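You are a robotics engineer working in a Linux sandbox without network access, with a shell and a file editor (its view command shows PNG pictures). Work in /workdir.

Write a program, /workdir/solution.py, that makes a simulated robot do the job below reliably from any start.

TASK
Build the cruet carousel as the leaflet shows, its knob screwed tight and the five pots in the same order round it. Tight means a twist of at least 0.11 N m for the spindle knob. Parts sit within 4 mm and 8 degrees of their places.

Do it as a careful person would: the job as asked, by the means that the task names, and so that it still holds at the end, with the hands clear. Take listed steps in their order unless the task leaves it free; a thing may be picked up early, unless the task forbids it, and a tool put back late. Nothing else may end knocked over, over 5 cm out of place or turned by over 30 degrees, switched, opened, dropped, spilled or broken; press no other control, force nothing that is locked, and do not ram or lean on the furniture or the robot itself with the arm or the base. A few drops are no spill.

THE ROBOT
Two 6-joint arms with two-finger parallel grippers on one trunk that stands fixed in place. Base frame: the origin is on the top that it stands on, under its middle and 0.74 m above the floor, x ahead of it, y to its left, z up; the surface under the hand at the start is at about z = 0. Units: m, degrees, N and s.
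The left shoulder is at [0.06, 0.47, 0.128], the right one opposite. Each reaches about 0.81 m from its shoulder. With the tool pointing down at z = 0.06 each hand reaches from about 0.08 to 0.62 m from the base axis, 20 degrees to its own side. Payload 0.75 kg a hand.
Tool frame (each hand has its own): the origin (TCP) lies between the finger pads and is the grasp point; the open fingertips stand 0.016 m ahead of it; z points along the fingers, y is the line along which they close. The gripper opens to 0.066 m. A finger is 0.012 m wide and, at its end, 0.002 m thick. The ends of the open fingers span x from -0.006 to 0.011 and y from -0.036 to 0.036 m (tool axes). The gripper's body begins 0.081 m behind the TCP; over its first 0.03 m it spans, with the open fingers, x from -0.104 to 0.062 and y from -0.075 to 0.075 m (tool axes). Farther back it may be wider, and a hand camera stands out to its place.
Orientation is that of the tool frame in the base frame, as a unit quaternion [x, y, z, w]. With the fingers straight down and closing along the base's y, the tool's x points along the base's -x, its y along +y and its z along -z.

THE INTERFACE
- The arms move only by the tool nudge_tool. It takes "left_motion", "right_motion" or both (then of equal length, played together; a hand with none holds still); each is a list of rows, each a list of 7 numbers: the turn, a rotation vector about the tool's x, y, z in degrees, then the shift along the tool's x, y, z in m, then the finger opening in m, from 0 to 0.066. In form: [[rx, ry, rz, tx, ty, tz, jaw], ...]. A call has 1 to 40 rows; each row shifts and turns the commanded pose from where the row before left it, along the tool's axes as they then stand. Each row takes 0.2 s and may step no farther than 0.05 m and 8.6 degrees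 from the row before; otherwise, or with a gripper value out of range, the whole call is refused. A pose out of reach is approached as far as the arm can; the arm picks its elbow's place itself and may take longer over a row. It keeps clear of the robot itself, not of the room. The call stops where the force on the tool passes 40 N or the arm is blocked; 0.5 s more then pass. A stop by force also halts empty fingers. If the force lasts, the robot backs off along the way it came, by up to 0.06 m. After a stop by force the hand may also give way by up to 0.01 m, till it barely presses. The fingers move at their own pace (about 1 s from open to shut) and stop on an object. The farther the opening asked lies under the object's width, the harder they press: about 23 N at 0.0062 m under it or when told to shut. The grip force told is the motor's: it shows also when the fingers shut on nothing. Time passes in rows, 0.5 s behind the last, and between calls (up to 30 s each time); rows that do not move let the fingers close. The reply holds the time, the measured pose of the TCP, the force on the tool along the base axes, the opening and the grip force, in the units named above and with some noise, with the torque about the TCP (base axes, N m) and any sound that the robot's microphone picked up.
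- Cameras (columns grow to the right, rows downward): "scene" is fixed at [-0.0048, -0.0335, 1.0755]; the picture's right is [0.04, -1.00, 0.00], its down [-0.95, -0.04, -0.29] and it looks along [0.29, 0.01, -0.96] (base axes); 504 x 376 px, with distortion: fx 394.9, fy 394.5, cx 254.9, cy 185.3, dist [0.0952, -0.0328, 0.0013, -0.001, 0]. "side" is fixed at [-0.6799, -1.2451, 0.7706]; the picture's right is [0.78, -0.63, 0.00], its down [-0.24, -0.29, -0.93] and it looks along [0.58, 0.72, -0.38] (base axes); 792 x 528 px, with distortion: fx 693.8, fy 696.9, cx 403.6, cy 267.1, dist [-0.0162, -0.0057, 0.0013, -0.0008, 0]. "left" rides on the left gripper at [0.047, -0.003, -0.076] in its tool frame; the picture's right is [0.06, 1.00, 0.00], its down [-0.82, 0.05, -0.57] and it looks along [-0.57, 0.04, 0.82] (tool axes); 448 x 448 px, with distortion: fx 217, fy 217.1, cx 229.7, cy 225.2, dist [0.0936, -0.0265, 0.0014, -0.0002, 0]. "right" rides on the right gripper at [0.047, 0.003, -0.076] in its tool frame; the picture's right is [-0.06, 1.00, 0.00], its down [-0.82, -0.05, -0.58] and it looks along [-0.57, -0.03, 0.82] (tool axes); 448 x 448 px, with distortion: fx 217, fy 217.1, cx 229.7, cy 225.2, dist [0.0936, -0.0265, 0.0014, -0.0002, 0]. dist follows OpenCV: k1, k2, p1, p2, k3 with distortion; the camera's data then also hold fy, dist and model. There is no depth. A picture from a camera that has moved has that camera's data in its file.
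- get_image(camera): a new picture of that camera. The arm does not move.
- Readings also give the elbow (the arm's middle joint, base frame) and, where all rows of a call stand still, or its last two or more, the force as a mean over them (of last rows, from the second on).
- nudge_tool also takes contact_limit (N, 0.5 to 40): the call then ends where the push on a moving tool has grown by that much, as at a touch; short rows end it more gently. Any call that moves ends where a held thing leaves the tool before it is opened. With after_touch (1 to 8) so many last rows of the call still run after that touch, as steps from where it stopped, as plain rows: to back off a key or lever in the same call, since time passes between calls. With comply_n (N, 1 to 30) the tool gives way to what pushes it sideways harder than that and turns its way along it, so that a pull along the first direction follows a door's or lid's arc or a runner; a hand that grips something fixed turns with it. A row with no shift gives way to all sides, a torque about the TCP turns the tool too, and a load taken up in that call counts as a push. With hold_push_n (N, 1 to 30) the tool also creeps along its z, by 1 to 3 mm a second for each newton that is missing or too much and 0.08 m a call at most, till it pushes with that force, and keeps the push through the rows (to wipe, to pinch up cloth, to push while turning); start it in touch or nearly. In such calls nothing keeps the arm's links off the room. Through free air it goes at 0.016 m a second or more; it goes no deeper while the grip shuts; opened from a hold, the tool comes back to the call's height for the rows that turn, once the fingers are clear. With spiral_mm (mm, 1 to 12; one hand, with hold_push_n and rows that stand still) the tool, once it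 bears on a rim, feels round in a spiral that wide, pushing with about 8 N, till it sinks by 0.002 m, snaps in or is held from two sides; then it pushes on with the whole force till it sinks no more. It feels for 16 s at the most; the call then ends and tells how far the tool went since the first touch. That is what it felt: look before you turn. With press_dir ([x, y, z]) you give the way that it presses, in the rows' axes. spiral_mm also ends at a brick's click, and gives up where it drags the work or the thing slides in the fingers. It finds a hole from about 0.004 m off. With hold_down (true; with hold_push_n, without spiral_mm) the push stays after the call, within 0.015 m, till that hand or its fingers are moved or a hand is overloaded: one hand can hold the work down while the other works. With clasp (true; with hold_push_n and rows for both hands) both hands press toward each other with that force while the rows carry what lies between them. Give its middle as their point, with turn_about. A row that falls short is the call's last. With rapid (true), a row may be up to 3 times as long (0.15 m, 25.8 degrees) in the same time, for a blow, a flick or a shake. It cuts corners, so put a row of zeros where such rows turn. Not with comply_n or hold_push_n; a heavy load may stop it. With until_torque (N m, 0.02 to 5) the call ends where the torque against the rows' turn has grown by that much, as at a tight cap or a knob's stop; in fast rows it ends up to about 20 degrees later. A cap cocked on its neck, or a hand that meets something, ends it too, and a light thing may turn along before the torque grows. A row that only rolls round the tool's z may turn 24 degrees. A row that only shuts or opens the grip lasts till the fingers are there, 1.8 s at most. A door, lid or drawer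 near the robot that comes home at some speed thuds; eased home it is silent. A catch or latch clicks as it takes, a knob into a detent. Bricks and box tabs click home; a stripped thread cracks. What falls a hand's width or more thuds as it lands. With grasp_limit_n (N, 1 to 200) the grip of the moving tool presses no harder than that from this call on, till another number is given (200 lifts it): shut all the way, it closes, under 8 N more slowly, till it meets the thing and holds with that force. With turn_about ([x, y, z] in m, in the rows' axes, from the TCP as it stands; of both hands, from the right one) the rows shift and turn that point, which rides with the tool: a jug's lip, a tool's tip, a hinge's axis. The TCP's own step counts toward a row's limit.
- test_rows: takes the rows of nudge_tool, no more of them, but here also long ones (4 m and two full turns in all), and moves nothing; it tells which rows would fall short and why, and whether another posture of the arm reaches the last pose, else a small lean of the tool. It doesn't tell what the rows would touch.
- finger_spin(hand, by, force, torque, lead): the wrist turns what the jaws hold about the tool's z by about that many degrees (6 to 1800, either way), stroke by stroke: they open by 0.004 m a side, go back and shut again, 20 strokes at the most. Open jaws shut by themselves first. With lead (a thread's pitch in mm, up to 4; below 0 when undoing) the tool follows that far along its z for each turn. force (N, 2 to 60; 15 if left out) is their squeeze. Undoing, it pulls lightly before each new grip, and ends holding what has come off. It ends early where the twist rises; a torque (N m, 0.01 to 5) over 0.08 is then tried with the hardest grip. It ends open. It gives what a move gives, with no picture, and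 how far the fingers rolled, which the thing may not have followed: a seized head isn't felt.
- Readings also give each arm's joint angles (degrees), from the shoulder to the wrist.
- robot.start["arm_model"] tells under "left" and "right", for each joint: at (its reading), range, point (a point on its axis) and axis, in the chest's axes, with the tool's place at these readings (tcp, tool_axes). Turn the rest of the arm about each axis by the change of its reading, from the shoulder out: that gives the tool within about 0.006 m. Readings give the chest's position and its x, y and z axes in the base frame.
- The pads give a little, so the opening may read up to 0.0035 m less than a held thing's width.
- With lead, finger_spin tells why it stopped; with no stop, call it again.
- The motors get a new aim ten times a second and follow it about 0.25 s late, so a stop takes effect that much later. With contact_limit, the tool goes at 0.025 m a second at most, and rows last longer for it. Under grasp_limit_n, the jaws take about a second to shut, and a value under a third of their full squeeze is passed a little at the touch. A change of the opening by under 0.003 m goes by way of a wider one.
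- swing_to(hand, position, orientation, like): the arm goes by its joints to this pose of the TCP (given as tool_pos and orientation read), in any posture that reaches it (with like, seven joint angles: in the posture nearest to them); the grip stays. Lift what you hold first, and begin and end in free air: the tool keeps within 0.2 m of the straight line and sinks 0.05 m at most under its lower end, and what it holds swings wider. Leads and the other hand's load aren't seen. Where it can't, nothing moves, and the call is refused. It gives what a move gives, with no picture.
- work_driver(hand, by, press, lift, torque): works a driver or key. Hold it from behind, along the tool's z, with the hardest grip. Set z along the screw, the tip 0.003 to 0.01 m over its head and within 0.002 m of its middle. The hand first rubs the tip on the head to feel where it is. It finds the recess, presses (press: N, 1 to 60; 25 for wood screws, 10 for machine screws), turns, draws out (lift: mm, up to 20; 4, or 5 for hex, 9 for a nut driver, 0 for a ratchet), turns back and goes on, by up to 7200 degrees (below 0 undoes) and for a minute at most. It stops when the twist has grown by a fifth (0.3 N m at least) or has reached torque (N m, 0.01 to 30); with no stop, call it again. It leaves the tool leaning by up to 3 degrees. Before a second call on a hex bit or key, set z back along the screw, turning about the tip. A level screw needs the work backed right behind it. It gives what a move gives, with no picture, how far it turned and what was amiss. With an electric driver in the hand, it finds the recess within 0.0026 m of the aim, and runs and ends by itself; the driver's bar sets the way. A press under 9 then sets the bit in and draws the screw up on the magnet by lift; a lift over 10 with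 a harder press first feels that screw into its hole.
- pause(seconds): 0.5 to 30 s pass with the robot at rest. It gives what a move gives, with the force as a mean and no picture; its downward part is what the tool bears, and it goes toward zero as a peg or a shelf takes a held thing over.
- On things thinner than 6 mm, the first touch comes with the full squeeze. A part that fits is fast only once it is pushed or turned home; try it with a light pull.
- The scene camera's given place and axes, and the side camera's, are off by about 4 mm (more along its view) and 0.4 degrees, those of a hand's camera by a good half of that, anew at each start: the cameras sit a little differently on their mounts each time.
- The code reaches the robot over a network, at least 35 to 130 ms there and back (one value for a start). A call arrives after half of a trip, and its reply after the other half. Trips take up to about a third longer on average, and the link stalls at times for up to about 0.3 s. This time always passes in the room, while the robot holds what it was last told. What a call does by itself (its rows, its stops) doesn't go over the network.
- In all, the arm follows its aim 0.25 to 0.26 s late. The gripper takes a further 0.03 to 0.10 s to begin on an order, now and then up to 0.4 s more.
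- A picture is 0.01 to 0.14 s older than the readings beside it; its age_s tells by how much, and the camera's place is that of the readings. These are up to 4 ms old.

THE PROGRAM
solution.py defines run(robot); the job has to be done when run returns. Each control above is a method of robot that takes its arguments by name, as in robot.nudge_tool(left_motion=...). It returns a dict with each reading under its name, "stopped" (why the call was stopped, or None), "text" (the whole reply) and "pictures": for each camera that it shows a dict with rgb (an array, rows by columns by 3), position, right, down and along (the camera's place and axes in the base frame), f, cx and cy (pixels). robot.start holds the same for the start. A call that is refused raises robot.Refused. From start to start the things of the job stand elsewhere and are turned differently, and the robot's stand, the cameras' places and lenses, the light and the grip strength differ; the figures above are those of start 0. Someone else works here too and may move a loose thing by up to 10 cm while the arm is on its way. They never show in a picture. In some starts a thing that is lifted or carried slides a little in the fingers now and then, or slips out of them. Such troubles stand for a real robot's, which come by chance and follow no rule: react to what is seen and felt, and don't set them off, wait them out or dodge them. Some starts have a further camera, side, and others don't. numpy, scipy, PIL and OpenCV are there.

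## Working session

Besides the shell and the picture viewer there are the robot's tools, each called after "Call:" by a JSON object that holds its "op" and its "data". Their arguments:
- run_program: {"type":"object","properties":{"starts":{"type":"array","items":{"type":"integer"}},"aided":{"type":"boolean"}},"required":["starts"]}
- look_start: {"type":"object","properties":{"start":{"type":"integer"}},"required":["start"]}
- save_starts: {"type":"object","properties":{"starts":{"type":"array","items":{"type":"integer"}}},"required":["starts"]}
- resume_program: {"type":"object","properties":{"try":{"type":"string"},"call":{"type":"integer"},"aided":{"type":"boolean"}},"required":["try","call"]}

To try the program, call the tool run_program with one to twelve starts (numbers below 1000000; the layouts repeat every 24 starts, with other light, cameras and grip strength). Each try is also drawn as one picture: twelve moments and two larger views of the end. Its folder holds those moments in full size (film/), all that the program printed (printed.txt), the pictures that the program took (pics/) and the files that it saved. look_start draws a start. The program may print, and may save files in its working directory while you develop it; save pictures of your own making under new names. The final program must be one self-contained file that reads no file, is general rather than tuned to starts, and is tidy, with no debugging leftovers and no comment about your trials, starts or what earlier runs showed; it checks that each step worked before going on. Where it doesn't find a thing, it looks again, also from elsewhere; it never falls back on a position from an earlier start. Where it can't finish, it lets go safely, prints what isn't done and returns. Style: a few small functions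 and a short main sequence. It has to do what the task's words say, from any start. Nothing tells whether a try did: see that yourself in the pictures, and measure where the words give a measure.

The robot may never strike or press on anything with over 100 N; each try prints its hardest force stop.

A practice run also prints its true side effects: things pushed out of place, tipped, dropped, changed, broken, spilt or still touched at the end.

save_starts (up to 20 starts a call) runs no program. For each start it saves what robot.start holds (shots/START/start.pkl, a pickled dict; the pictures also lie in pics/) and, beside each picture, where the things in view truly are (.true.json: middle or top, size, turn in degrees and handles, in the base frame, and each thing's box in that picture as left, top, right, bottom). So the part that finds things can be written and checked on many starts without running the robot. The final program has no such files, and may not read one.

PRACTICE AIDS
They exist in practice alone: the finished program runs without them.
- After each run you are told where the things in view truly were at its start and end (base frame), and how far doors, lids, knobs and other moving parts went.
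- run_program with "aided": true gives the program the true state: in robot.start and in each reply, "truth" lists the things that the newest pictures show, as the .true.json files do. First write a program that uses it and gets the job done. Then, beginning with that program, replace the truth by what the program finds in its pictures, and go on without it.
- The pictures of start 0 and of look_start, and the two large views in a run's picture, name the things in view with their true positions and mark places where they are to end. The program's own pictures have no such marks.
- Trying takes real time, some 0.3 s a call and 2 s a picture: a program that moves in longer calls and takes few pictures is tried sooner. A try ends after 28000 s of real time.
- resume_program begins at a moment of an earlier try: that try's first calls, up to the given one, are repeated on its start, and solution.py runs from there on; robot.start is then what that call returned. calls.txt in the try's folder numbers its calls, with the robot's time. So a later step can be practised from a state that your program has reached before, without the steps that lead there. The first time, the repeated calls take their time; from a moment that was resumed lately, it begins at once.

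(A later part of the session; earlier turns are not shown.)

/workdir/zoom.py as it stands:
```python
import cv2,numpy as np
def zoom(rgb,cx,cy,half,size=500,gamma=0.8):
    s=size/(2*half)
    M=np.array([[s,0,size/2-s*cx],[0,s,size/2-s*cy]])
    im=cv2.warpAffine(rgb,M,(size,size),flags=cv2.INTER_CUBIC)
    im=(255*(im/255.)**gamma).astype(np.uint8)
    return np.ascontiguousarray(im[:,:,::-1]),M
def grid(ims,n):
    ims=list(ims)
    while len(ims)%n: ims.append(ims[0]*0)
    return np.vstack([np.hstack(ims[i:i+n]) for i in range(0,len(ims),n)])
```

```bash
cd /workdir; cat src/f_find.py
```

```text
# ---------------------------------------------------------------- finding the big things from above

CELL = 3 * MM
TABLE = np.stack(np.meshgrid(np.arange(-0.12, 0.78, CELL), np.arange(-0.6, 0.68, CELL), 0.0, indexing='ij'), -1)[:, :, 0]
TABLE_SIZE = np.array([0.85, 1.2])
TRAYS = 'roller tray', 'platter tray'


def frame(length, width, z=0, count=6):
    """Points round a rectangle."""
    corners = np.array([(1, 1, 0), (-1, 1, 0), (-1, -1, 0), (1, -1, 0)]) * (length / 2, width / 2, 0) + (0, 0, z)
    return np.linspace(corners, np.roll(corners, -1, 0), count, endpoint=False).reshape(-1, 3) * MM


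def sheet(margin):
    """Points round the leaflet's face."""
    return apply(rot(Y, -62 * DEG) @ shift(151 * MM), frame(297 + 2 * margin, 420 + 2 * margin))


TRAY_RIM = Layer([np.vstack([lathe((12, 0), (12, 12), count=16, x=x, y=y) for x in (-153, 153) for y in (-128, 128)])],
                 'brass', step=6)
CRADLE_POSTS = Layer([apply(shift(x * MM, y * MM) @ rot(Z, np.pi / 2), piece) for x, y in CRADLES for piece in fork(0, 5, 16, 26)],
                     'light', -1)
CRADLE_TOPS = np.c_[CRADLES, np.full(len(CRADLES), 16)] * MM


def anywhere(view, cue, inside, outside, turns=(0,), away_from=(), by=0.24):
    """The pose on the table at which the cue is highest on the inside points against the outside points."""
    places = TABLE[40:-30:5, 30:-30:5].reshape(-1, 3)
    for pose in away_from:
        places = places[norm(places - pose[:3, 3], axis=1) > by]
    cue = cv2.GaussianBlur(cue, (0, 0), 1.5)
    return max((best_of(view, shift(*places.T) @ rot(Z, turn * DEG), cue, inside, outside) for turn in turns),
               key=lambda pair: pair[1])[0]


def fit_flat(view, layers, guess, reaches):
    return fit(view, layers, guess, [1e-4, 1e-4, 5 * DEG, 0.02, 0.02, 1e-4], reaches)


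def find_leaflet(view):
    table = np.median(sample(view.cues['light'], view.pixels(TABLE[60:-60:9, 60:-60:9])))
    poses = [anywhere(view, cue, sheet(-12), sheet(18), range(-30, 31, 6))
             for cue in (np.clip(view.cues['light'] - table, -0.05, 0.25), view.cues['blue'])]
    return max((fit_flat(view, [Layer([sheet(0)], 'blue', step=4)], pose, (8, 5, 3)) for pose in poses),
               key=lambda found: found.support).pose


def find_edge(view, axis, least):
    """Where along the axis the light table ends before a darker wall; the least value if that does not show."""
    line = np.linspace((0, -0.45, 0), (0, 0.55, 0), 80) if axis == X else np.linspace((0.15, 0, 0), (0.7, 0, 0), 80)
    outward = np.eye(3)[axis]
    poses = shift(*np.outer(outward, least + np.arange(-0.03, 0.15, CELL)))
    pose, score = best_of(view, poses, view.cues['light'], line - 5 * MM * outward, line + 5 * MM * outward)
    return pose[axis, 3] if score > 0.1 else least


def find_trays(view):
    """The poses of the tray with the cradles and of the other one."""
    poses = []
    for _ in TRAYS:
        pose = anywhere(view, view.cues['brass'], frame(300, 250, 5), frame(360, 310), range(-90, 90, 9), poses)
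        poses.append(fit_flat(view, [TRAY_RIM], pose, (10, 6, 3)).pose)
    ways = np.array([pose @ rot(Z, turn) for pose in poses for turn in around(2)])
    dark = -cv2.erode(view.cues['light'], np.ones((5, 5)))
    pose, _ = best_of(view, ways, dark, CRADLE_TOPS, np.vstack([CRADLE_TOPS + (side, 0, 0) for side in (-0.03, 0.03)]))
    return pose, max(poses, key=lambda other: apart(other, pose))


def find_disc(view, kind, height):
    """The pose of the base or the platter, anywhere at that height; None if it does not show."""
    cue, radius, top = ('teal', 100, 17.6) if kind == 'base' else ('wood', 110, 6)
    inside, outside = lathe((radius - 9, top), (radius / 2, top), count=16), lathe((radius + 13, 0))
    tried = []
    for _ in range(6):
        tried.append(anywhere(view, view.cues[cue], inside + height * UP, outside + height * UP, away_from=tried, by=0.04))
        found = FITTERS[kind](view, shift(z=height) @ tried[-1], half=0.016)
        if found.good:
            return level(found.pose, height)
    return None


# ---------------------------------------------------------------- finding the small parts with a hand's camera

@dataclass
class Paint:
    """How a part stands out: by a sum of log red, green and blue beyond a least value, on a band round its axis (mm)."""
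    weights: tuple
    least: float
    contrast: float
    radius: float
    height: float
    sure: float = 0.5               # the score from which its outline is believed
    blue: tuple = (-0.35, 0.4)      # the range of its log blue over green
    tries: int = 2                  # how many spots in a picture are tested for it


PAINTS = {
    'vinegar': Paint((0, 1, -1), 0.65, 0.1, 18, 58, blue=(-9, -0.35)),
    'soy': Paint((-0.3, 0, 1.3), -9, 0.22, 18, 58, sure=0.45),
    'salt': Paint((-1, 0, 1), 0.22, 0.06, 21.3, 52, blue=(0.18, 9)),
    'pepper': Paint((-0.7, 1, -0.3), 0.08, 0.012, 21.3, 52, blue=(-0.4, 0.18)),
    'chilli': Paint((1, -1.5, 0.5), 0.3, 0.1, 21, 45, sure=0.55),
    'lid': Paint((1, -1.5, 0.5), 0.3, 0.1, 17, 10, sure=0.55),
    'knob': Paint((-0.4, -0.6, 0), 0.1, 0.12, 14, 27, sure=0.62, tries=8),
    'roller': Paint((-0.3, 0, 1.3), -9, 0.16, 12, 0, sure=0.33, tries=6),
}


def floor_at(world, points):
    """The height of whatever a loose part would rest on there."""
    height = np.zeros(points.shape[:-1])
    for thing in world.all(*TRAYS, 'base', 'platter'):
        pose, size = thing.solids[0]
        top = pose[Z, 3] + size[3] - (6 * MM if thing.kind == 'platter' else 0)
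        inside = distance((pose, size), points * (1, 1, 0) + pose[Z, 3] * UP) < 0
        height = np.where(inside, np.maximum(height, top), height)
    return height


def on_table(world, points, margin):
    return np.all(np.abs(points[..., :2] - world.corner + TABLE_SIZE / 2) < TABLE_SIZE / 2 - margin, -1)


def tint(view, floor):
    """The picture's log colours less those of the bare table."""
    inner = np.s_[40:-50:5, 50:-50:5]
    bare = view.pixels(TABLE[inner][floor[inner] == 0])
    u, v = bare[view.shows(bare)].astype(int).T
    colours = view.cues['any']
    return colours - np.median(colours[v, u] if len(u) > 20 else colours[view.free > 0], 0)


def spots(world, view, paint, cue, floor):
    """The places on the table at which the cue stands out most as a spot of the paint's size."""
    lift = max(paint.height - 8, 16) * MM * UP
    points = TABLE + floor[..., None] * UP + lift
    near = (np.abs(TABLE - view.pose[:3, 3]).max(-1) < 0.45) & on_table(world, TABLE, 0.01)
    pixels = np.full(floor.shape + (2,), -1, np.float32)
    pixels[near] = view.pixels(points[near])
    shown = cv2.remap(view.free, pixels, None, cv2.INTER_NEAREST) & (norm(points - view.pose[:3, 3], axis=-1) < 0.45)
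    cue = cv2.dilate(np.where(shown, cv2.remap(cue, pixels, None, cv2.INTER_LINEAR), -9), np.ones((3, 3))) * shown
    share, total = (cv2.GaussianBlur(np.float32(a), (0, 0), 0.5 * paint.radius * MM / CELL) for a in (shown, cue))
    mean = np.where(share > 0.4, total / np.maximum(share, 0.4), -9)
    i, j = np.nonzero(shown & (share > 0.6))
    steps = np.round(lathe((1.8 * paint.radius + 4, 0), count=8)[:, :2] / CELL).astype(int)
    ring = np.sort([mean[(i + di) % mean.shape[0], (j + dj) % mean.shape[1]] for di, dj in steps], 0)
    contrast = np.zeros_like(mean)
    contrast[i, j] = (mean[i, j] - ring[-2]) * (ring[-4] > -9)
    peaks = (contrast > paint.contrast) & (contrast == cv2.dilate(contrast, np.ones((11, 11))))
    return list((points[peaks] - lift)[np.argsort(-contrast[peaks])[:paint.tries]])


def stands_out(view, paint, colours, cue, pose, by):
    """Whether the upper, near side of the part's band has the right hue and so much more of the cue than the floor round it."""
    toward = pose[:3, :3].T @ ((view.pose - pose)[:3, 3] + 0.3 * UP)
    side = pose @ rot(Z, np.arctan2(toward[Y], toward[X]) + np.linspace(-0.7, 0.7, 9))
    band = view.pixels(apply(side, np.array([[paint.radius, 0, paint.height]]) * MM)[:, 0])
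    ring = view.pixels(apply(pose, paint.height * MM * UP[None]) + lathe((1.8 * paint.radius + 4, 0), count=20))
    ring = ring[view.shows(ring)]
    return (len(ring) > 3 and paint.blue[0] < np.median(sample(colours[..., 2] - colours[..., 1], band)) < paint.blue[1]
            and np.median(sample(cue, band)) - np.percentile(sample(cue, ring), 80) > by * paint.contrast)


def resting_poses(kind):
    """The ways in which a part rests over the origin, in groups, the usual one first."""
    if kind == 'roller':
        return [shift(z=12 * MM) @ rot(Z, around(15) / 2) @ rot(Y, np.pi / 2),
                shift(z=12 * MM) @ rot(Z, around(24)) @ rot(Y, 46 * DEG)]
    if kind in POTS:
        length = SHAPES[kind].profile[-1, 1]
        return [np.eye(4)[None], shift(z=23 * MM) @ rot(Z, around(24)) @ rot(Y, np.pi / 2) @ shift(z=-length / 2)]
    return [np.eye(4)[None]]


def match(view, kind, place, reach, known=None):
    """The score and the pose of the part that best fits the picture near the place on the floor; a known pose is favoured."""
    shape, best = SHAPES[kind], (-1, None)
    groups = [(-0.04 * rank, shift(*place) @ poses) for rank, poses in enumerate(resting_poses(kind))]
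    if kind == 'roller' and known is not None:
        groups.insert(0, (0.03, shift(*place + 12 * MM * UP - known[:3, 3]) @ known[None]))
    for bonus, poses in groups:
        if best[0] < PAINTS[kind].sure + (0.3 if len(groups) > 2 else 0.05):
            _, pose = search(view, shape, poses, reach)
            pose = fit(view, [shape], pose, [0.3 * DEG, 0.3 * DEG, 10 * DEG, 0.01, 0.01, 1 * MM], (4, 2, 1.5)).pose
            best = max(best, (agreement(view, shape, pose) + bonus, pose), key=lambda pair: pair[0])
    return best


def track_trays(world, view):
    for tray in world.all(*TRAYS):
        layers, pose = [TRAY_RIM], tray.pose
        if tray.kind == 'roller tray' and view.shows(view.pixels(apply(pose, CRADLE_TOPS))).sum() > 3:
            beside = np.vstack([CRADLE_TOPS + (side, 0, 0) for side in (-0.016, 0.016)])
            pose, _ = best_of(view, grid_about(pose, 0.015, 0.002), -view.cues['light'], CRADLE_TOPS, beside)
            layers.append(CRADLE_POSTS)
        if apart(pose, view.pose) < 0.3:
            found = fit(view, layers, tray.pose, [1e-4, 1e-4, 1 * DEG, 5 * MM, 5 * MM, 1e-4], (8 // len(layers), 3, 3), pose)
            if found.count > 40 and found.support > 0.5:
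                tray.pose = found.pose


def on_fork(world, roller):
    return min(apart(seat.pose, roller.pose) for seat in fork_seats(world.one('base'))) < 0.012


def candidates(world, view, kind, colours, floor):
    """Parts of that kind where some are known to lie or the colours suggest one, each with its score and the score needed."""
    paint, found = PAINTS[kind], []
    cue = np.maximum(colours @ np.float32(paint.weights), paint.least)

    def test(place, reach, need, known=None):
        score, pose = match(view, kind, place, reach, known)
        if score > need and stands_out(view, paint, colours, cue, pose, 0.4 if known is None or score < paint.sure + 0.05 else -2):
            found.append((score, need, Thing(kind, pose)))
            return True
        return False

    for thing in world.loose(kind):
        if view.share_of(thing) > 0.7:
            height = max(floor_at(world, thing.middle), (thing.middle[Z] - 12 * MM) * (kind == 'roller' and on_fork(world, thing)))
            place = np.r_[thing.middle[:2], height]
            if not test(place, 0.014, paint.sure - 0.1, thing.pose) and norm(place - view.pose[:3, 3]) < 0.25:
                test(place, 0.04, paint.sure, thing.pose)
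    for place in spots(world, view, paint, cue, floor) if kind == 'roller' or not found else []:
        if all(norm((place - thing.middle)[:2]) > 0.02 for _, _, thing in found):
            test(place, 0.012 if kind == 'roller' else 0.03, paint.sure)
    return found


def overlap(a, b):
    radii = [SOLIDS[thing.kind][0][1][2] for thing in (a, b)]
    return norm((a.middle - b.middle)[:2]) < 0.7 * sum(radii)


def hide_fixtures(world, view):
    """Masks what would be taken for a small part."""
    leaflet, base, platter = (world.one(kind) for kind in ('leaflet', 'base', 'platter'))
    view.hide(apply(leaflet.pose, np.vstack([sheet(5), sheet(5) * (1.4, 1, 0)])))
    view.hide_solids(world.stand, 3)
    view.hide_solids(world.one('roller tray').solids[len(TRAY):] + platter.solids[platter.fitted:])
    if platter.fitted:
        rings = np.vstack([lathe((26.5, 11), x=x, y=y) for x, y in RING_PLACES])
        view.hide_balls(apply(platter.pose, rings), np.zeros(len(rings)))
    else:
        view.hide_solids(base.solids[1:2])
        for seat, side in product(fork_seats(base), (-10, 10)):
            if all(apart(seat.pose, roller.pose) > 0.025 for roller in world.loose('roller')):
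                view.hide(apply(seat.pose, prism(-7.5, 14, *product((-7.3, 7.3), (side - 2.7, side + 2.7)))), 1)


def scan(world, view):
    """Brings the loose parts up to date from a hand's view, the big ones first. Gives those that it shows."""
    view.hide_solids([solid for thing in world.all(*PAINTS) if thing.fitted for solid in thing.solids])
    track_trays(world, view)
    hide_fixtures(world, view)
    floor = floor_at(world, TABLE)
    colours, seen = tint(view, floor), []
    for group in (POTS + ('lid',), ('roller', 'knob')):
        kinds = [kind for kind in group if world.wanted(kind)]
        found = [entry for kind in kinds for entry in candidates(world, view, kind, colours, floor)]
        for _, need, new in sorted(found, key=lambda entry: entry[1] - entry[0]):
            others = seen + [thing for thing in world.all(new.kind) if thing.fitted]
            if agreement(view, SHAPES[new.kind], new.pose) > need and not any(overlap(new, other) for other in others):
                seen.append(world.record(new))
                view.hide_solids(new.solids)
        for thing in world.loose(*kinds):
            if thing not in seen and (any(overlap(thing, other) for other in seen) or view.disproves(thing)):
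                world.things.remove(thing)
        view.hide_solids([solid for thing in world.loose(*kinds) for solid in thing.solids])
    return seen
```

```bash
cd /workdir; cat src/g_look.py; cat nv.sh; cat t41.py; cat wa.py; cat ev.py
```

```text
# ---------------------------------------------------------------- looking

class Lost(Failed):
    """The base or the platter is not where it was."""

    def __init__(self, thing):
        super().__init__(f'the {thing.kind} is not where it was')
        self.thing = thing


def scene_view(world):
    """Parks the arms and takes the scene camera's picture."""
    for arm in world.arms:
        park(world, arm)
    picture = world.robot.get_image(camera='scene')['pictures']['scene']
    view = View(picture, camera_pose(picture))
    view.hide_solids(world.stand)
    for arm in world.arms:
        centres, radii = robot_balls(arm.shoulder, arm.q, WIDE)
        view.hide_balls(centres, radii + 0.012)
    return view


def look_at(world, arm, place, range_, near=None):
    park(world, world.other(arm))
    arm.jaw = WIDE
    travel(world, arm, viewpoint(world, arm, place, range_, arm.q if near is None else near))
    return look(arm)


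def find_holder(world, kind, height):
    """The pose of the base or the platter, by the scene camera or else by a hand's camera from high up."""
    for arm in [None, None] + world.arms:
        view = look_at(world, arm, (0.3, arm.shoulder[Y] / 5, 0), 0.42) if arm else scene_view(world)
        view.hide(apply(world.one('leaflet').pose, sheet(3)))
        pose = find_disc(view, kind, height)
        if pose is not None:
            return pose
    raise Failed(f'the {kind} was not found')


def survey(world):
    """Draws the hands in and finds the big things."""
    for arm in world.arms:
        travel(world, arm, np.r_[arm.q[0], PARKED[1:]])
    view = scene_view(world)
    world.things = [Thing('leaflet', find_leaflet(view))]
    view.hide(apply(world.one('leaflet').pose, sheet(3)))
    world.corner = np.array([find_edge(view, axis, world.corner[axis]) for axis in (X, Y)])
    world.things += [Thing(kind, find_holder(world, kind, height)) for kind, height in (('base', 0), ('platter', 5 * MM))]
    view.hide_solids(world.one('platter').solids)
    world.things += map(Thing, TRAYS, find_trays(view))
    note('survey', world.corner, [(t.kind, t.pose[:2, 3] / MM, round(heading(t.pose) / DEG)) for t in world.things])


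def sight_base(world, arm, near, range_):
    """Looks at the base from near the given posture and refines the arm's errors; False if the view does not fit."""
    base = world.one('base')
    view = look_at(world, arm, base.pose[:3, 3] + 0.02 * UP, range_, near)
    rough = len(arm.sightings) < 2
    found = fit_base(view, base.pose, (4 if rough else 2) * DEG, (10 if rough else 5) * MM, 0.06 if rough else 0.02)
    note('sight', arm.side, found.support, found.count, difference(found.pose, base.pose))
    if not found.good:
        return False
    spread = inv(found.information + np.eye(6)) + np.diag([0.15 * DEG] * 3 + [0.5 * MM] * 3) ** 2
    sighting = arm.read, camera_pose(view.picture), inv(view.pose) @ found.pose, np.linalg.cholesky(inv(spread)).T
    return calibrate(arm, base, arm.sightings + [sighting])


def learn_errors(world, arm):
    """Views of the base from several sides tell what the arm's readings are off by, if it stands still meanwhile."""
    base, way = world.one('base'), np.sign(arm.shoulder[Y])
    views = (60, 0, 0.28), (85, 100 * way, 0.22), (45, 20 * way, 0.2), (85, -100 * way, 0.22)
    for _ in range(4):
        arm.sightings, arm.errors, place = [], 0 * arm.errors, base.pose
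        x, y, _ = place[:3, 3] - arm.shoulder
        good = sum(sight_base(world, arm, np.array([np.arctan2(y, x) / DEG, 25, 55, 0, wrist, roll]) * DEG, range_)
                   for wrist, roll, range_ in views)
        base.pose = find_holder(world, 'base', 0)
        if good >= 3 and apart(base.pose, place) < 4 * MM:
            return
    raise Failed(f"the {arm.side} hand's camera does not find the base")


def refit(world, view, holder):
    """Fits the base or the platter near where it was; if that works, it is moved there with all that is fitted to it."""
    view = view.copy()
    view.hide_solids([solid for thing in world.all(*POTS, 'knob') for solid in thing.solids if thing.fitted], 3)
    found = FITTERS[holder.kind](view, holder.pose, 1 * DEG, 3 * MM, 0.016)
    note('refit', holder.kind, found.support, found.count, difference(found.pose, holder.pose))
    if found.good:
        world.slide(holder, level(found.pose, holder.pose[Z, 3]))
    return found


def track(world, view, holder):
    if not refit(world, view, holder).good:
        raise Lost(holder)


def refind(world, holder):
    """Finds the base or the platter after it was lost; what is fitted to it tells how it is turned."""
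    pose = find_holder(world, holder.kind, holder.pose[Z, 3])
    if apart(pose, holder.pose) > 0.012:
        world.slide(holder, shift(*(pose - holder.pose)[:2, 3]) @ holder.pose)
    view = look_at(world, world.nearest_arm(holder.middle), holder.middle, 0.28)
    track(world, view, holder)
    parts = [thing for thing in world.all(*POTS, 'roller') if thing.fitted and thing.seat.holder is holder]
    turns = holder.pose @ rot(Z, around(6 if holder.kind == 'base' else 5))
    scores = [sum(search(view, SHAPES[part.kind], pose @ part.seat.local[None], 3 * MM)[0] for part in parts) for pose in turns]
    world.move(holder, turns[np.argmax(scores)])


def confirm(world, view, thing):
    """Brings the thing and all round it up to date from a close view."""
    for holder in world.holders:
        rim = view.pixels(apply(holder.pose, lathe((100, 10))))
        if holder is thing:
            track(world, view, holder)
        elif view.shows(rim).mean() > 0.6 and norm(holder.middle - view.pose[:3, 3]) < 0.3:
            if refit(world, view, holder).support < 0.3:
                raise Lost(holder)
    if thing not in scan(world, view) + world.holders:
        world.things = [other for other in world.things if other is not thing]
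        raise Failed(f'the {thing.kind} is not where it was')


def unseen_places(world):
    """A grid of the places where a small part may lie."""
    places = TABLE[on_table(world, TABLE, 0.06)][world.chance.integers(100)::101]
    places[:, Z] = floor_at(world, places)
    solids = world.stand + world.one('leaflet').solids
    return places[np.min([distance(solid, places) for solid in solids], 0) > 0.025]


def sweep(world, kinds, range_):
    """Looks over the table, onward from where the hand is, till no part of these kinds is missing."""
    places, arm = unseen_places(world), max(world.arms, key=lambda arm: travel_between(arm.q, PARKED))
    last = arm.tool[:3, 3]
    while len(places) and world.missing(kinds):
        crowd = np.sum(norm(places - places[:, None], axis=2) < 0.15, 1)
        last = places[np.argmax(crowd - 30 * norm(places - last, axis=1) - 25 * (places[:, Y] * arm.shoulder[Y] < 0))]
        places, arm = places[norm(places - last, axis=1) > 0.06], world.nearest_arm(last)
        try:
            view = look_at(world, arm, last, range_)
        except Failed:
            continue
        covered = view.shows(view.pixels(places[:, None] + lathe((25, 0), (25, 50), count=5))).all(1)
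        places = places[~covered | (norm(places - view.pose[:3, 3], axis=1) > range_ + 0.07)]
        seen = scan(world, view)
        note('sweep', arm.side, last, len(places), [t.kind for t in seen], 'missing', world.missing(kinds))


def search_for(world, kind):
    """Looks for parts of that kind: closely at those that may have been taken for another kind, then everywhere."""
    for thing in world.loose(*PAINTS):
        if world.missing([kind]) and len(world.loose(thing.kind)) > world.wanted(thing.kind):
            scan(world, look_at(world, world.nearest_arm(thing.middle), thing.middle, 0.19))
    for range_ in (0.32, 0.25):
        if not world.loose(kind):
            sweep(world, [kind], range_)
    if not world.loose(kind):
        raise Failed(f'no loose {kind} was found')


def fit_held(view, arm):
    """The pose of the held part, which may have slid or swung between the fingers."""
    tool, pose, axes = arm.tool, arm.tool @ arm.in_hand, arm.tool[:3, :3]
    if arm.held.kind == 'platter':
        found = fit(view, PLATTER, pose, [4 * DEG] * 3 + [3 * MM] * 3, (12, 8, 6, 4, 3, 2, 2))
        note('held platter', found.support, found.count, difference(found.pose, pose))
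        return found.pose if found.good else pose
    shape, best = SHAPES[arm.held.kind], (0.25, pose)
    for swing in (0, 6, -6, 12, -12, 20, -20):
        prior = tool @ rot(Y, swing * DEG) @ arm.in_hand
        _, start = search(view, shape, prior[None], 0.01, axes.T[[X, Z]])
        found = fit(view, [shape], prior, np.r_[[1.5 * DEG] * 3, 3 * MM, 1 * MM, 4 * MM], (4, 3, 2, 1.5), start, axes).pose
        best = max(best, (agreement(view, shape, found) - 0.012 * abs(swing), found), key=lambda pair: pair[0])
    note('held', arm.held.kind, best[0], difference(inv(tool) @ best[1], arm.in_hand))
    return best[1]


def fit_seated(view, thing):
    """The score and the pose of a part that lies in or near its seat."""
    shape, seat = SHAPES[thing.kind], thing.seat.pose
    starts = shift(*seat[:3, 3]) @ rot(Z, np.array([0, -15, 15, -30, 30]) * DEG) @ shift(*-seat[:3, 3]) @ seat
    _, start = search(view, shape, starts if thing.kind == 'roller' else seat[None], 0.01)
    pose = fit(view, [shape], seat, [3 * DEG, 3 * DEG, 10 * DEG, 6 * MM, 6 * MM, 1 * MM], (4, 2, 1.5), start).pose
    return agreement(view, shape, pose), pose


def check_hold(world, arm, holder):
    """Looks at the held part and at the thing that is to take it."""
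    view = look(arm)
    arm.in_hand = inv(arm.tool) @ fit_held(view, arm)
    if holder and arm.held.kind != 'platter':
        view.hide(apply(arm.tool, arm.load), 5)
        track(world, view, world.holders[0])
        if holder.kind == 'chilli':
            score, pose = fit_seated(view, holder)
            note('chilli', score, difference(pose, holder.pose))
            if score > 0.3:
                holder.pose = shift(*(pose @ shift(z=0.046))[:2, 3], holder.pose[Z, 3])


def check_seats(world, arm, things):
    """Looks at fitted parts; one that does not sit in its place counts as loose again."""
    view = look_at(world, arm, np.mean([thing.seat.pose[:3, 3] for thing in things], 0) + 0.01 * UP,
                   0.2 if len(things) == 1 and things[0].kind != 'platter' else 0.27)
    track(world, view, world.holders[0])
    for thing in things:
        if thing.kind == 'platter':
            continue
        (score, pose), seat = fit_seated(view, thing), thing.seat.pose
        tilt = norm(turn_between(pose[:3, Z], seat[:3, Z]))
        note('seated', thing.kind, score, difference(pose, seat), tilt / DEG)
        thing.pose = pose
        within, tilted = (4 * MM, 12 * DEG) if thing.kind == 'roller' else (5 * MM, 5.5 * DEG)
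        if score < PAINTS[thing.kind].sure - 0.12 or apart(pose, seat) > within or tilt > tilted:
            thing.seat = None
    if world.wanted('roller'):
        scan(world, view)
    for thing in things:
        if not thing.fitted:
            raise Failed(f'the {thing.kind} does not sit in its place')
# nv.sh run start [from] : compact notes
grep -v -e checkpoint -e ' sight ' -e ' cal ' -e 'before trim' runs/$(printf %03d $1)_start$2/notes.txt | awk -v a=${3:-0} -v b=${4:-9999} '{n=substr($1,2)+0} n>=a&&n<=b' | sed -e 's/  */ /g; s/\[ /[/g; s/ \]/]/g; s/missing .*//' | cut -c1-170
from dv import *
for run,st in((12,0),(13,0),(14,0),(15,0),(16,0),(20,24),(21,28),(21,29),(21,30)):
    try: L=log(run,st)
    except Exception as e: continue
    out=[]
    for e in L:
        t=e['r'].get('truth') or []; t=t['things'] if isinstance(t,dict) else t
        for x in t:
            if 'knob' in x['name'] and x['centre'][2]>0.09:
                s='%.3f/%d/%d'%(x['centre'][2],x['yaw'],x['tilt'])
                if not out or out[-1][1]!=s: out.append((e['n'],s)); last=x
    print(run,st,out[:12])
print(last)
from dv import *
import mock
S['note']=lambda *a:None
def world_at(run,st,n):
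    L=log(run,st); e=[e for e in L if e['n']==n][0]
    ck=sorted(glob.glob('runs/%03d_start%s/ckpt_*.pkl'%(run,st)),key=lambda f:abs(int(f.split('ckpt_')[1].split('_')[0])-n))[0]
    c=pickle.load(open(ck,'rb'))
    w=World.__new__(World); w.robot=None; w.chance=np.random.default_rng(0); w.corner=c['corner']; w.arms=[]
    w.things=[Thing(k,p,Seat(None,p) if f else None) for k,p,f in e['things']]
    for side,state in zip(SHOULDER,c['arms']):
        a=Arm.__new__(Arm); a.robot,a.side=None,side; vars(a).update(state); s=e['arms'][side]
        a.read,a.errors,a.width,a.in_hand,a.aim=s['read'],s['errors'],s['width'],s['in_hand'],s['aim']; a.held=None
        if s['held']: a.held=min(w.all(s['held']),key=lambda t:norm(t.pose[:3,3]-a.tool[:3,3])); a.jaw=0
        w.arms.append(a)
    return w
def nearest(w,arm,q,opening=None):
    c,r=robot_balls(arm.shoulder,q[None],arm.width if opening is None else opening,arm.load)
    out=[]
    names=['table','far','left']+['stand%d'%i for i in range(len(w.stand))]+[t.kind for t in w.things if all(t is not a.held for a in w.arms) for s in t.solids]
    for nm,s in zip(names,w.solids()):
        d=distance(s,c[0])-r; out.append((round(d.min()/MM,1),nm,int(d.argmin())))
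    return sorted(out)[:3],round((c[0,:,Z]-r).min()/MM)
"""usage: ev.py size zoom run:start:n,n.. ...  : pictures with what the world believed before (cyan) and afterwards (magenta)"""
from dv import *
size,half=int(sys.argv[1]),int(sys.argv[2]); ims=[]
for spec in sys.argv[3:]:
  run,st,ns=spec.split(':'); L=log(int(run),st); ns=list(map(int,ns.split(',')))
  for i,e in enumerate(L):
    if e['n'] in ns and e['name']=='get_image':
        side=e['kw']['camera']; nxt=L[min(i+1,len(L)-1)]
        if side=='scene': pic=e['r']['pictures']['scene']; v=View(pic,camera_pose(pic))
        else: v,a=view_of(e)
        def items(e,col):
            es=list(e['things']); out=[]
            if side!='scene' and e['arms'][side]['held']:
                k=e['arms'][side]['held']; es.append((k,a.tool@e['arms'][side]['in_hand'],0))
            for k,p,f in es:
                if k=='leaflet': out.append(([Layer([sheet(0)],'any')],p,col))
                elif k!='platter tray' and (p[:3,3]-v.pose[:3,3])@v.pose[:3,Z]>0.03: out.append(([SHAPES[k]] if k in SHAPES else {'base':[DISC,FORKS],'platter':PLATTER,'roller tray':[TRAY_RIM,CRADLE_POSTS]}[k],p,col))
            return out
        v.free[1:-1,1:-1]=1
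        im=draw(v,items(e,(255,255,0))+items(nxt,(255,0,255)),(252,188) if side=='scene' else (226,224 if half>=224 else 190),252 if side=='scene' else half,size,False); cv2.putText(im,st+':'+str(e['n']),(2,14),0,0.5,(0,255,255)); ims.append(im)
cv2.imwrite('v/c.png',grid(ims,min(len(ims),1600//size)))
```

```bash
cd /workdir; ls runs | tail -40; ls runs/021_start28 | head -60; for s in 26 28 29 30; do echo "== $s"; grep -n -A40 "choice knob" runs/021_start$s/notes.txt | grep -v checkpoint | head -42 | cut -c1-260; done
```

```text
003_start7
004_start0
005_start0
006_start0
007_start0
008_start0
009_start0
010_start0
011_start0
012_start0
013_start0
014_start0
015_start0
016_start0
017_start15
017_start22
017_start27
017_start38
019_start24
019_start25
020_start119
020_start24
020_start26
021_start26
021_start28
021_start29
021_start30
calls.txt
ckpt_111_roller.pkl
ckpt_126_roller.pkl
ckpt_141_roller.pkl
ckpt_156_platter.pkl
ckpt_176_knob.pkl
ckpt_264_vinegar.pkl
ckpt_281_soy.pkl
ckpt_298_pepper.pkl
ckpt_317_salt.pkl
ckpt_336_chilli.pkl
ckpt_353_lid.pkl
ckpt_370_end.pkl
ckpt_51_roller.pkl
ckpt_53_roller.pkl
ckpt_58_roller.pkl
ckpt_78_roller.pkl
ckpt_96_roller.pkl
film
film.png
log.pkl
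notes.txt
pics
printed.txt
solution.py
== 26
144:#202 choice knob right 0.919 0.03 0.05617 True
145-#204 pick change [ 0.04 -0.04  5.34][-0.09  0.03 -0.02]
146-#206 pick error [-0.07 -0.04  0.16][-0.13 -0.36  0.61]
147-#207 width 0.0269
148-#209 held knob 0.6097 [ 0.   2.2 -0. ][ 0.03 -0.91  0.66]
149-#209 refit platter 0.9494 494 [-0.12  0.06 -0.01][-0.25 -0.82 -0.27]
150-#210 before trim [-0.34  0.32  0.02][ 0.51  0.46 -1.64]
151-#210 hover error [-0.34  0.32  0.02][ 0.51  0.46 -1.64]
152-#211 touch [ 0.38 -0.37 -0.05][ 0.36 -0.08  6.47]
153-#215 STOPPED nudge_tool stopped in row 29 (right hand): the torque grew by the amount asked; the commanded pose is now the measured one
154-#215 stroke 132.9 -0.02 0.0271 [-6.74 -4.    3.15]
155-#227 twist 0.04 [0.03 0.05 0.04 0.04 0.06 0.04 0.04 0.03 0.01 0.04 0.05 0.03]
156-#234 STOPPED nudge_tool stopped in row 5 (right hand): the torque grew by the amount asked; the commanded pose is now the measured one
157-#234 stroke -104 -0.04 0.0257 [-2.29 -2.57 -1.31]
158-#274 twist 0.04 [0.04 0.06 0.06 0.07 0.02 0.11 0.04 0.03 0.09 0.02 0.08 0.13 0.07 0.07 0.05 0.08 0.04 0.04 0.03 0.08 0.1  0.03 0.11 0.06 0.07 0.08 0.08 0.09 0.03 0.07 0.06 0.08 0.05 0.04 0.03 0.08 0.01 0.04 0.01
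159- 0.04]
160-#281 STOPPED nudge_tool stopped in row 7 (right hand): the torque grew by the amount asked; the commanded pose is now the measured one
161-#281 stroke -83.81 -0.08 0.0255 [-3.71 -2.09 -1.72]
162-#289 twist 0.04 [0.03 0.04 0.04 0.03 0.05 0.02 0.03 0.02]
163-#296 STOPPED nudge_tool stopped in row 8 (right hand): the torque grew by the amount asked; the commanded pose is now the measured one
164-#296 stroke -80.31 -0.04 0.0259 [-3.32 -2.58 -2.04]
165-#305 twist 0.04 [0.07 0.05 0.06 0.05 0.05 0.   0.04 0.04 0.04]
166-#312 STOPPED nudge_tool stopped in row 7 (right hand): the torque grew by the amount asked; the commanded pose is now the measured one
167-#312 stroke -88.01 -0.04 0.0265 [-2.92 -1.98  0.61]
168-#342 twist 0.04 [0.03 0.02 0.03 0.03 0.06 0.02 0.03 0.04 0.04 0.05 0.03 0.07 0.04 0.04 0.04 0.03 0.1  0.02 0.06 0.02 0.07 0.06 0.02 0.06 0.07 0.07 0.06 0.02 0.01 0.02]
169-#349 STOPPED nudge_tool stopped in row 8 (right hand): the torque grew by the amount asked; the commanded pose is now the measured one
170-#349 stroke -84.81 -0.03 0.0261 [-3.42 -1.74 -1.51]
171-#354 twist 0.04 [ 0.03  0.01  0.    0.04 -0.01]
172-#361 STOPPED nudge_tool stopped in row 5 (right hand): the torque grew by the amount asked; the commanded pose is now the measured one
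173-#361 stroke -103.3 -0.05 0.0263 [-1.41 -1.04 -0.89]
174-#366 twist 0.04 [ 0.02  0.02 -0.01  0.04  0.02]
175-#373 STOPPED nudge_tool stopped in row 7 (right hand): the torque grew by the amount asked; the commanded pose is now the measured one
176-#373 stroke -83.11 -0.03 0.0263 [-2.63 -2.28 -0.79]
177-#388 twist 0.04 [0.02 0.02 0.07 0.03 0.06 0.05 0.01 0.03 0.05 0.05 0.07 0.03 0.01 0.06 0.02]
178-#395 STOPPED nudge_tool stopped in row 9 (right hand): the torque grew by the amount asked; the commanded pose is now the measured one
179-#395 stroke -67.61 -0.04 0.0261 [-4.6  -1.68 -0.64]
180-#400 twist 0.04 [0.03 0.06 0.02 0.01 0.03]
181-#407 STOPPED nudge_tool stopped in row 7 (right hand): the torque grew by the amount asked; the commanded pose is now the measured one
182-#407 stroke -84.41 -0.07 0.0263 [-2.62 -1.88 -0.5 ]
183-#414 twist 0.04 [0.02 0.05 0.08 0.02 0.03 0.05 0.01]
184-#421 stroke 144 0.04 0.0268 [-6.    4.03 -0.81]
== 28
130:#179 choice knob left 0.9335 0.03 0.07234 True
131-#181 refit platter 0.4095 359 [ 0.55  0.6  -0.5 ][-3.47  4.05  3.39]
132-#181 pick change [0.03 0.02 3.22][-0.3   0.16 -0.09]
133-#183 pick error [0.04 0.1  0.16][-0.44  1.09  0.26]
134-#184 width 0.0273
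135-#186 held knob 0.5466 [ 0.71  0.98 -0.  ][-0.6  -0.19 -0.17]
136-#186 refit platter 0.9038 499 [ 0.01  0.05 -1.05][ 1.01 -1.03  0.39]
137-#187 before trim [-0.2   0.23  0.02][-1.27 -0.51 -1.67]
138-#188 hover error [-0.22  0.18 -0.23][-0.5   0.79 -1.36]
139-#189 touch [-0.01  0.13 -0.33][-1.47  0.58  5.09]
140-#193 stroke 144.1 0.04 0.0248 [-3.04  1.69 -4.78]
141-#197 stroke 144.1 0.12 0.0246 [-3.03  1.85 -6.21]
142-#201 stroke 144.2 0.08 0.0246 [-3.45  2.37 -7.83]
143-#205 stroke 144.5 0.03 0.0245 [-2.66  2.   -8.3 ]
144-#209 stroke 144.3 0.03 0.0246 [-2.65  2.   -8.42]
145-#213 STOPPED nudge_tool stopped in row 4 (left hand): the torque grew by the amount asked; the commanded pose is now the measured one
146-#213 stroke -117.2 -0.15 0.0248 [-1.86  2.62 -9.11]
147-#239 twist 0.04 [ 0.03  0.1   0.09  0.17  0.19  0.13  0.13  0.05  0.06  0.06  0.07  0.1   0.08  0.07  0.06  0.07  0.06  0.03  0.04  0.07  0.04  0.06  0.07 -0.02  0.02  0.02]
148-#246 stroke 144 0.05 0.0279 [1.43 0.55 2.08]
149-#250 stroke 144.6 0.04 0.0281 [1.57 0.39 4.39]
150-#254 STOPPED nudge_tool stopped in row 8 (left hand): the torque grew by the amount asked; the commanded pose is now the measured one
151-#254 stroke -85.56 -0.17 0.0284 [-2.75  0.02  6.52]
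152-#259 twist 0.04 [0.12 0.21 0.19 0.21 0.26]
153-#264 refit platter 0.915 612 [-0.27  0.08  0.98][-0.27  0.86 -0.37]
154-#264 seated knob 0.6364 [ 1.89 -1.95  7.71][ 1.39  1.43 -0.11] 2.713
156-#266 choice vinegar left -0.5042 0.046 0.1243 True
157-#268 pick change [-0.14 -0.18  6.43][-0.79 -0.05 -0.35]
158-#270 pick error [0.14 0.21 0.45][ 0.31 -0.78  0.1 ]
159-#271 width 0.0441
160-#273 held vinegar 0.6352 [-0.07 -0.52  0.  ][-1.74 -0.67  3.43]
161-#273 refit platter 0.949 392 [ 0.27 -0.6   0.01][-0.23 -0.35  0.37]
162-#274 before trim [ 0.18 -0.14  0.08][ 1.96  0.42 -1.44]
163-#276 hover error [-0.03 -0.08  0.07][ 0.42 -0.37 -1.32]
164-#277 put error [-0.46 -0.26  0.34][0.62 0.49 2.32]
165-#281 refit platter 0.9509 265 [ 0.56 -0.15 -0.18][-0.43  0.57  0.41]
166-#281 seated vinegar 0.8041 [ 0.58 -0.23 -2.07][-1.04  1.23 -0.48] 0.6281
168-#283 choice soy left 0.3326 0.046 10.3 True
169-#285 pick change [ 0.06 -0.18  4.79][ 0.38 -0.35 -0.64]
170-#287 pick error [-0.13  0.1   0.19][ 0.4  -1.88 -0.03]
== 29
214:#303 choice knob right 1.055 0.03 0.04471 True
215-#305 pick change [ 0.   -0.03 -3.21][-0.31  0.54 -0.05]
216-#307 pick error [ 0.15 -0.01  0.09][-1.2   0.54  1.89]
217-#308 width 0.0282
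218-#310 held knob 0.5553 [-0.09  1.88  0.  ][ 0.64  0.15 -0.3 ]
219-#310 refit platter 0.9106 470 [ 0.17  0.16 -0.02][-0.97 -0.81 -0.68]
220-#311 before trim [ 0.07 -0.08  0.39][-0.68 -0.28  2.33]
221-#311 hover error [ 0.07 -0.08  0.39][-0.68 -0.28  2.33]
222-#312 touch [ 0.01 -0.1  -0.21][-0.48 -0.54  6.02]
223-#316 stroke 144.3 0.07 0.0268 [ 0.26 -2.17 -0.02]
224-#320 stroke 144.7 0.05 0.0267 [-1.26 -3.06 -1.99]
225-#324 stroke 144.9 0.01 0.0268 [-1.43 -2.05 -1.92]
226-#328 stroke 144.4 0.04 0.0263 [-1.73 -1.85 -4.81]
227-#332 stroke 144.5 0.02 0.0265 [-1.97 -2.19 -4.98]
228-#336 stroke 144.6 0.02 0.0266 [-2.04 -2.16 -5.3 ]
229-#340 stroke 144.2 0.03 0.0268 [-2.13 -1.74 -4.71]
230-#344 STOPPED nudge_tool stopped in row 15 (right hand): the torque grew by the amount asked; the commanded pose is now the measured one
231-#344 stroke -13.74 -0.15 0.0277 [-2.68 -3.1  -4.16]
232-#350 twist 0.035 [8.31 5.44 7.73][215. 155. 155.]
233-#355 refit platter 0.8571 553 [-0.29  0.24  1.9 ][-1.67 -1.75 -0.39]
234-#355 seated knob 0.7104 [-1.11  0.74  0.23][-0.7  -1.96 -0.12] 1.338
236-#358 choice vinegar left 1.575 0.046 20.03 True
237-#360 pick change [ 0.15  0.01 -1.78][-1.43  0.57  0.27]
238-#362 pick error [-0.16 -0.04 -0.28][-0.4  -0.3   0.24]
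239-#363 width 0.0444
240-#365 held vinegar 0.5263 [ 0.44  0.21 -0.16][-2.13 -0.49  1.59]
241-#365 refit platter 0.7914 302 [ 0.1  -0.31  1.22][-3.87 -1.18 -0.8 ]
242-#366 before trim [0.24 0.39 0.17][ 0.41 -1.7  -5.46]
243-#369 hover error [0.41 0.38 0.15][-0.43 -0.31 -3.54]
244-#370 put error [0.25 0.1  0.23][ 0.41  0.14 -0.22]
245-#374 refit platter 0.9539 304 [ 0.15  0.38 -0.48][ 1.23 -0.18 -0.37]
246-#374 seated vinegar 0.7076 [-0.03  0.05  2.25][-1.95  2.71 -0.58] 0.05884
248-#376 choice soy left 2.018 0.046 19.98 True
249-#378 TROUBLE the soy is not where it was
251-#380 sweep left [0.29 0.32 0.01] 595 ['chilli'] missing ['soy']
252-#382 sweep left [0.1  0.17 0.  ] 545 ['pepper'] missing ['soy']
253-#384 sweep left [0.35 0.02 0.05] 498 [] missing ['soy']
254-#386 sweep left [0.54 0.35 0.  ] 455 ['chilli'] missing ['soy']
== 30
141:#205 choice knob right 0.9968 0.03 0.03989 True
142-#207 pick change [ 0.03 -0.05 -6.91][0.06 0.46 0.22]
143-#209 pick error [ 0.05  0.09 -0.44][0.16 0.26 0.32]
144-#210 width 0.0272
145-#212 held knob 0.5786 [-0.08  1.45  0.  ][-1.04  0.45 -0.66]
146-#212 refit platter 0.9693 553 [-0.21  0.1   0.  ][ 0.55 -0.14  0.17]
147-#213 before trim [-0.06  0.07  0.32][-0.96  0.07 -1.55]
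148-#213 hover error [-0.06  0.07  0.32][-0.96  0.07 -1.55]
149-#214 touch [ 0.13 -0.09 -0.03][-0.09  0.01  5.38]
150-#218 stroke 144.2 -0.01 0.025 [ 0.15 -0.38 -3.91]
151-#222 stroke 144.4 0.01 0.0246 [-0.04 -0.35 -5.95]
152-#226 stroke 144.5 0.05 0.0244 [ 0.16 -0.83 -8.07]
153-#230 STOPPED nudge_tool stopped in row 19 (right hand): the torque grew by the amount asked; the commanded pose is now the measured one
154-#230 stroke 29.98 -0.1 0.0245 [ 0.06 -1.05 -8.72]
155-#238 twist 0.025 [ 0.03  0.12 -0.06  0.08  0.1   0.2   0.23  0.23]
156-#243 refit platter 0.9139 581 [-0.21  0.16 -3.36][-1.08 -1.81 -0.5 ]
157-#243 seated knob 0.7882 [-0.66 -0.23 -2.03][0.34 0.14 0.32] 0.6967
159-#246 choice vinegar left 1.694 0.046 20.04 True
160-#248 pick change [ 0.17 -0.09 -6.15][-0.03  0.38  0.1 ]
161-#250 pick error [ 0.05  0.04 -0.29][-1.63 -2.09  0.1 ]
162-#251 width 0.0442
163-#253 held vinegar 0.5482 [ 0.09 -0.02 -0.03][-1.68 -0.2   0.1 ]
164-#253 refit platter 0.8085 329 [ 0.28 -0.32 -0.15][-0.99 -0.26 -0.19]
165-#254 before trim [0.64 0.54 0.08][-2.13  3.25 -3.23]
166-#257 hover error [-0.41 -0.03 -0.07][-0.78 -0.14 -1.02]
167-#258 put error [-0.1  -0.02 -0.01][-0.71  1.4   2.73]
168-#262 refit platter 0.9516 310 [ 0.3   0.04 -0.33][-0.35  0.21 -0.42]
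169-#262 seated vinegar 0.7425 [ 1.41 -0.08  3.57][-1.    3.44 -0.6 ] 1.416
171-#264 choice soy left 4.434 0.046 30.14 True
172-#266 pick change [ 0.04 -0.08 -4.96][0.09 0.15 0.73]
173-#268 pick error [ 0.02 -0.09  0.01][-0.13 -0.01  2.07]
174-#269 width 0.0445
175-#271 held soy 0.4153 [ 0.19 -0.73 -0.11][-0.12 -0.52 -0.39]
176-#271 refit platter 0.7906 191 [ 0.16  0.74 -0.06][ 0.82  1.37 -0.09]
177-#272 before trim [ 0.1  -0.13  0.1 ][ 0.48 -1.39 -3.25]
178-#275 hover error [ 0.34  0.08 -0.19][-0.05  0.35 -3.48]
179-#276 put error [-0.   -0.08 -0.23][-0.67 -0.88  0.47]
180-#280 refit platter 0.9913 115 [0.4  0.45 0.09][ 0.4  -1.86 -0.65]
181-#280 seated soy 0.8194 [-1.39 -0.04  2.86][-1.45  1.53 -0.22] 1.394
```

```bash
cd /workdir; cat dv.py; cat p1.py; cat runs/021_start28/printed.txt | head; ls runs/021_start28/*.txt runs/021_start28/*.json 2>/dev/null; python t41.py
```

```text
import mock,pickle,numpy as np,cv2,glob,sys,time
from zoom import zoom,grid
S=mock.load(); globals().update(S)
np.set_printoptions(precision=2,suppress=True,linewidth=220)
def log(run,start='*'): return pickle.load(open(glob.glob('runs/%03d_start%s/log.pkl'%(run,start))[0],'rb'))
class FakeArm:
    def __init__(s,e,errors=None):
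        s.side=e['kw']['camera']; a=e['arms'][s.side]; s.read=a['read']; s.errors=a['errors'] if errors is None else errors; s.width=a['width']; s.in_hand=a['in_hand']; s.kind=s.held=a['held']
        s.errors=np.r_[s.errors,0,0,0][:17]; s.shoulder=SHOULDER[s.side]+s.errors[14:]
        s.robot=s; s.e=e; s.q=true_joints(s.read,s.errors); s.tool=tool_at(s.shoulder,s.q)
    def get_image(s,camera): return s.e['r']
def view_of(e,errors=None): a=FakeArm(e,errors); return look(a),a
def tr(e,kind=None):
    t=e['r'].get('truth') or []; t=t['things'] if isinstance(t,dict) else t
    return [(mock.NAMES[x['name']],mock.true_pose(S,x)) for x in t if x['name'] in mock.NAMES and kind in (None,mock.NAMES[x['name']])]
def draw(view,items,c=(224,150),half=224,size=500,mask=True):
    rgb=view.picture['rgb'].copy()
    im,M=zoom(rgb,c[0],c[1],half,size)
    if mask:
        for k in cv2.findContours(1-view.free,cv2.RETR_LIST,cv2.CHAIN_APPROX_NONE)[0]: cv2.polylines(im,[np.round(k[:,0]@M[:,:2].T+M[:,2]).astype(np.int32)],True,(120,120,0),1)
    for layers,pose,col in items:
        for l in layers:
            for u in outline(view,l,pose)[1]@M[:,:2].T+M[:,2]:
                if 0<=u[0]<size-1 and 0<=u[1]<size-1: im[int(u[1]+.5),int(u[0]+.5)]=col
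    return im
import re
def sub(f,a,b):
    s=open(f).read(); assert s.count(a)==1,(f,a,s.count(a)); open(f,'w').write(s.replace(a,b))
runs/021_start28/calls.txt
runs/021_start28/notes.txt
runs/021_start28/printed.txt
12 0 [(169, '0.135/9/1'), (171, '0.119/9/1'), (172, '0.116/9/1'), (173, '0.111/8/0'), (174, '0.111/-153/0'), (176, '0.111/-157/0'), (178, '0.111/98/0'), (180, '0.110/-119/0')]
13 0 [(169, '0.134/9/1'), (171, '0.119/8/1'), (172, '0.111/7/0'), (176, '0.111/-147/0'), (180, '0.111/-145/0'), (182, '0.110/-83/0'), (183, '0.110/-84/0'), (186, '0.110/-81/0'), (188, '0.109/-20/0'), (192, '0.109/-19/0'), (194, '0.108/41/0'), (198, '0.108/45/0')]
14 0 [(169, '0.134/8/1'), (170, '0.133/8/1'), (171, '0.118/8/1'), (172, '0.115/8/0'), (173, '0.113/-147/0'), (174, '0.111/-148/0'), (176, '0.111/-147/0'), (177, '0.111/-86/0'), (178, '0.111/-87/0'), (180, '0.111/-86/0'), (181, '0.110/-26/0'), (184, '0.110/-25/0')]
15 0 [(169, '0.137/9/1'), (171, '0.120/8/1'), (172, '0.115/7/0'), (173, '0.112/7/0'), (174, '0.111/7/0'), (178, '0.111/10/0'), (179, '0.111/82/0'), (180, '0.111/80/0'), (181, '0.111/78/0'), (182, '0.111/77/0'), (183, '0.111/76/0'), (184, '0.111/74/0')]
16 0 [(169, '0.136/9/1'), (171, '0.120/8/0'), (172, '0.111/8/0'), (176, '0.111/11/0'), (177, '0.111/81/0'), (181, '0.111/84/0'), (182, '0.110/155/0'), (186, '0.110/162/0'), (187, '0.109/-125/0'), (191, '0.109/-122/0'), (192, '0.108/-52/0'), (196, '0.108/-46/0')]
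20 24 [(209, '0.138/-12/0'), (211, '0.119/-11/1'), (212, '0.111/-12/0'), (215, '0.111/-11/0'), (216, '0.111/60/0'), (219, '0.111/62/0'), (220, '0.110/132/0'), (223, '0.110/133/0'), (224, '0.109/-157/0'), (227, '0.109/-156/0'), (228, '0.108/37/0'), (229, '0.108/36/0')]
21 28 [(185, '0.137/93/0'), (187, '0.120/92/1'), (189, '0.111/92/0'), (193, '0.111/164/0'), (196, '0.111/167/0'), (197, '0.110/-121/0'), (200, '0.110/-120/0'), (201, '0.109/-49/0'), (204, '0.109/-47/0'), (205, '0.108/24/0'), (208, '0.108/25/0'), (209, '0.107/96/0')]
21 29 [(309, '0.146/-107/0'), (311, '0.124/-106/2'), (312, '0.113/-107/2'), (313, '0.111/-107/0'), (315, '0.111/-105/0'), (316, '0.111/-34/0'), (319, '0.111/-33/0'), (320, '0.110/38/0'), (323, '0.110/40/0'), (324, '0.109/110/0'), (327, '0.109/112/0'), (328, '0.108/-177/0')]
21 30 [(211, '0.137/21/1'), (213, '0.120/21/2'), (214, '0.111/21/0'), (217, '0.111/24/0'), (218, '0.111/95/0'), (221, '0.111/97/0'), (222, '0.110/168/0'), (225, '0.110/173/0'), (226, '0.109/-117/0'), (229, '0.109/-112/0'), (230, '0.108/73/0'), (231, '0.108/72/0')]
{'name': 'spindle knob', 'centre': [0.216, -0.053, 0.108], 'size': [0.03, 0.03, 0.028], 'yaw': 55.0, 'tilt': 0, 'foot_top_z': [0.094, 0.122]}
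```

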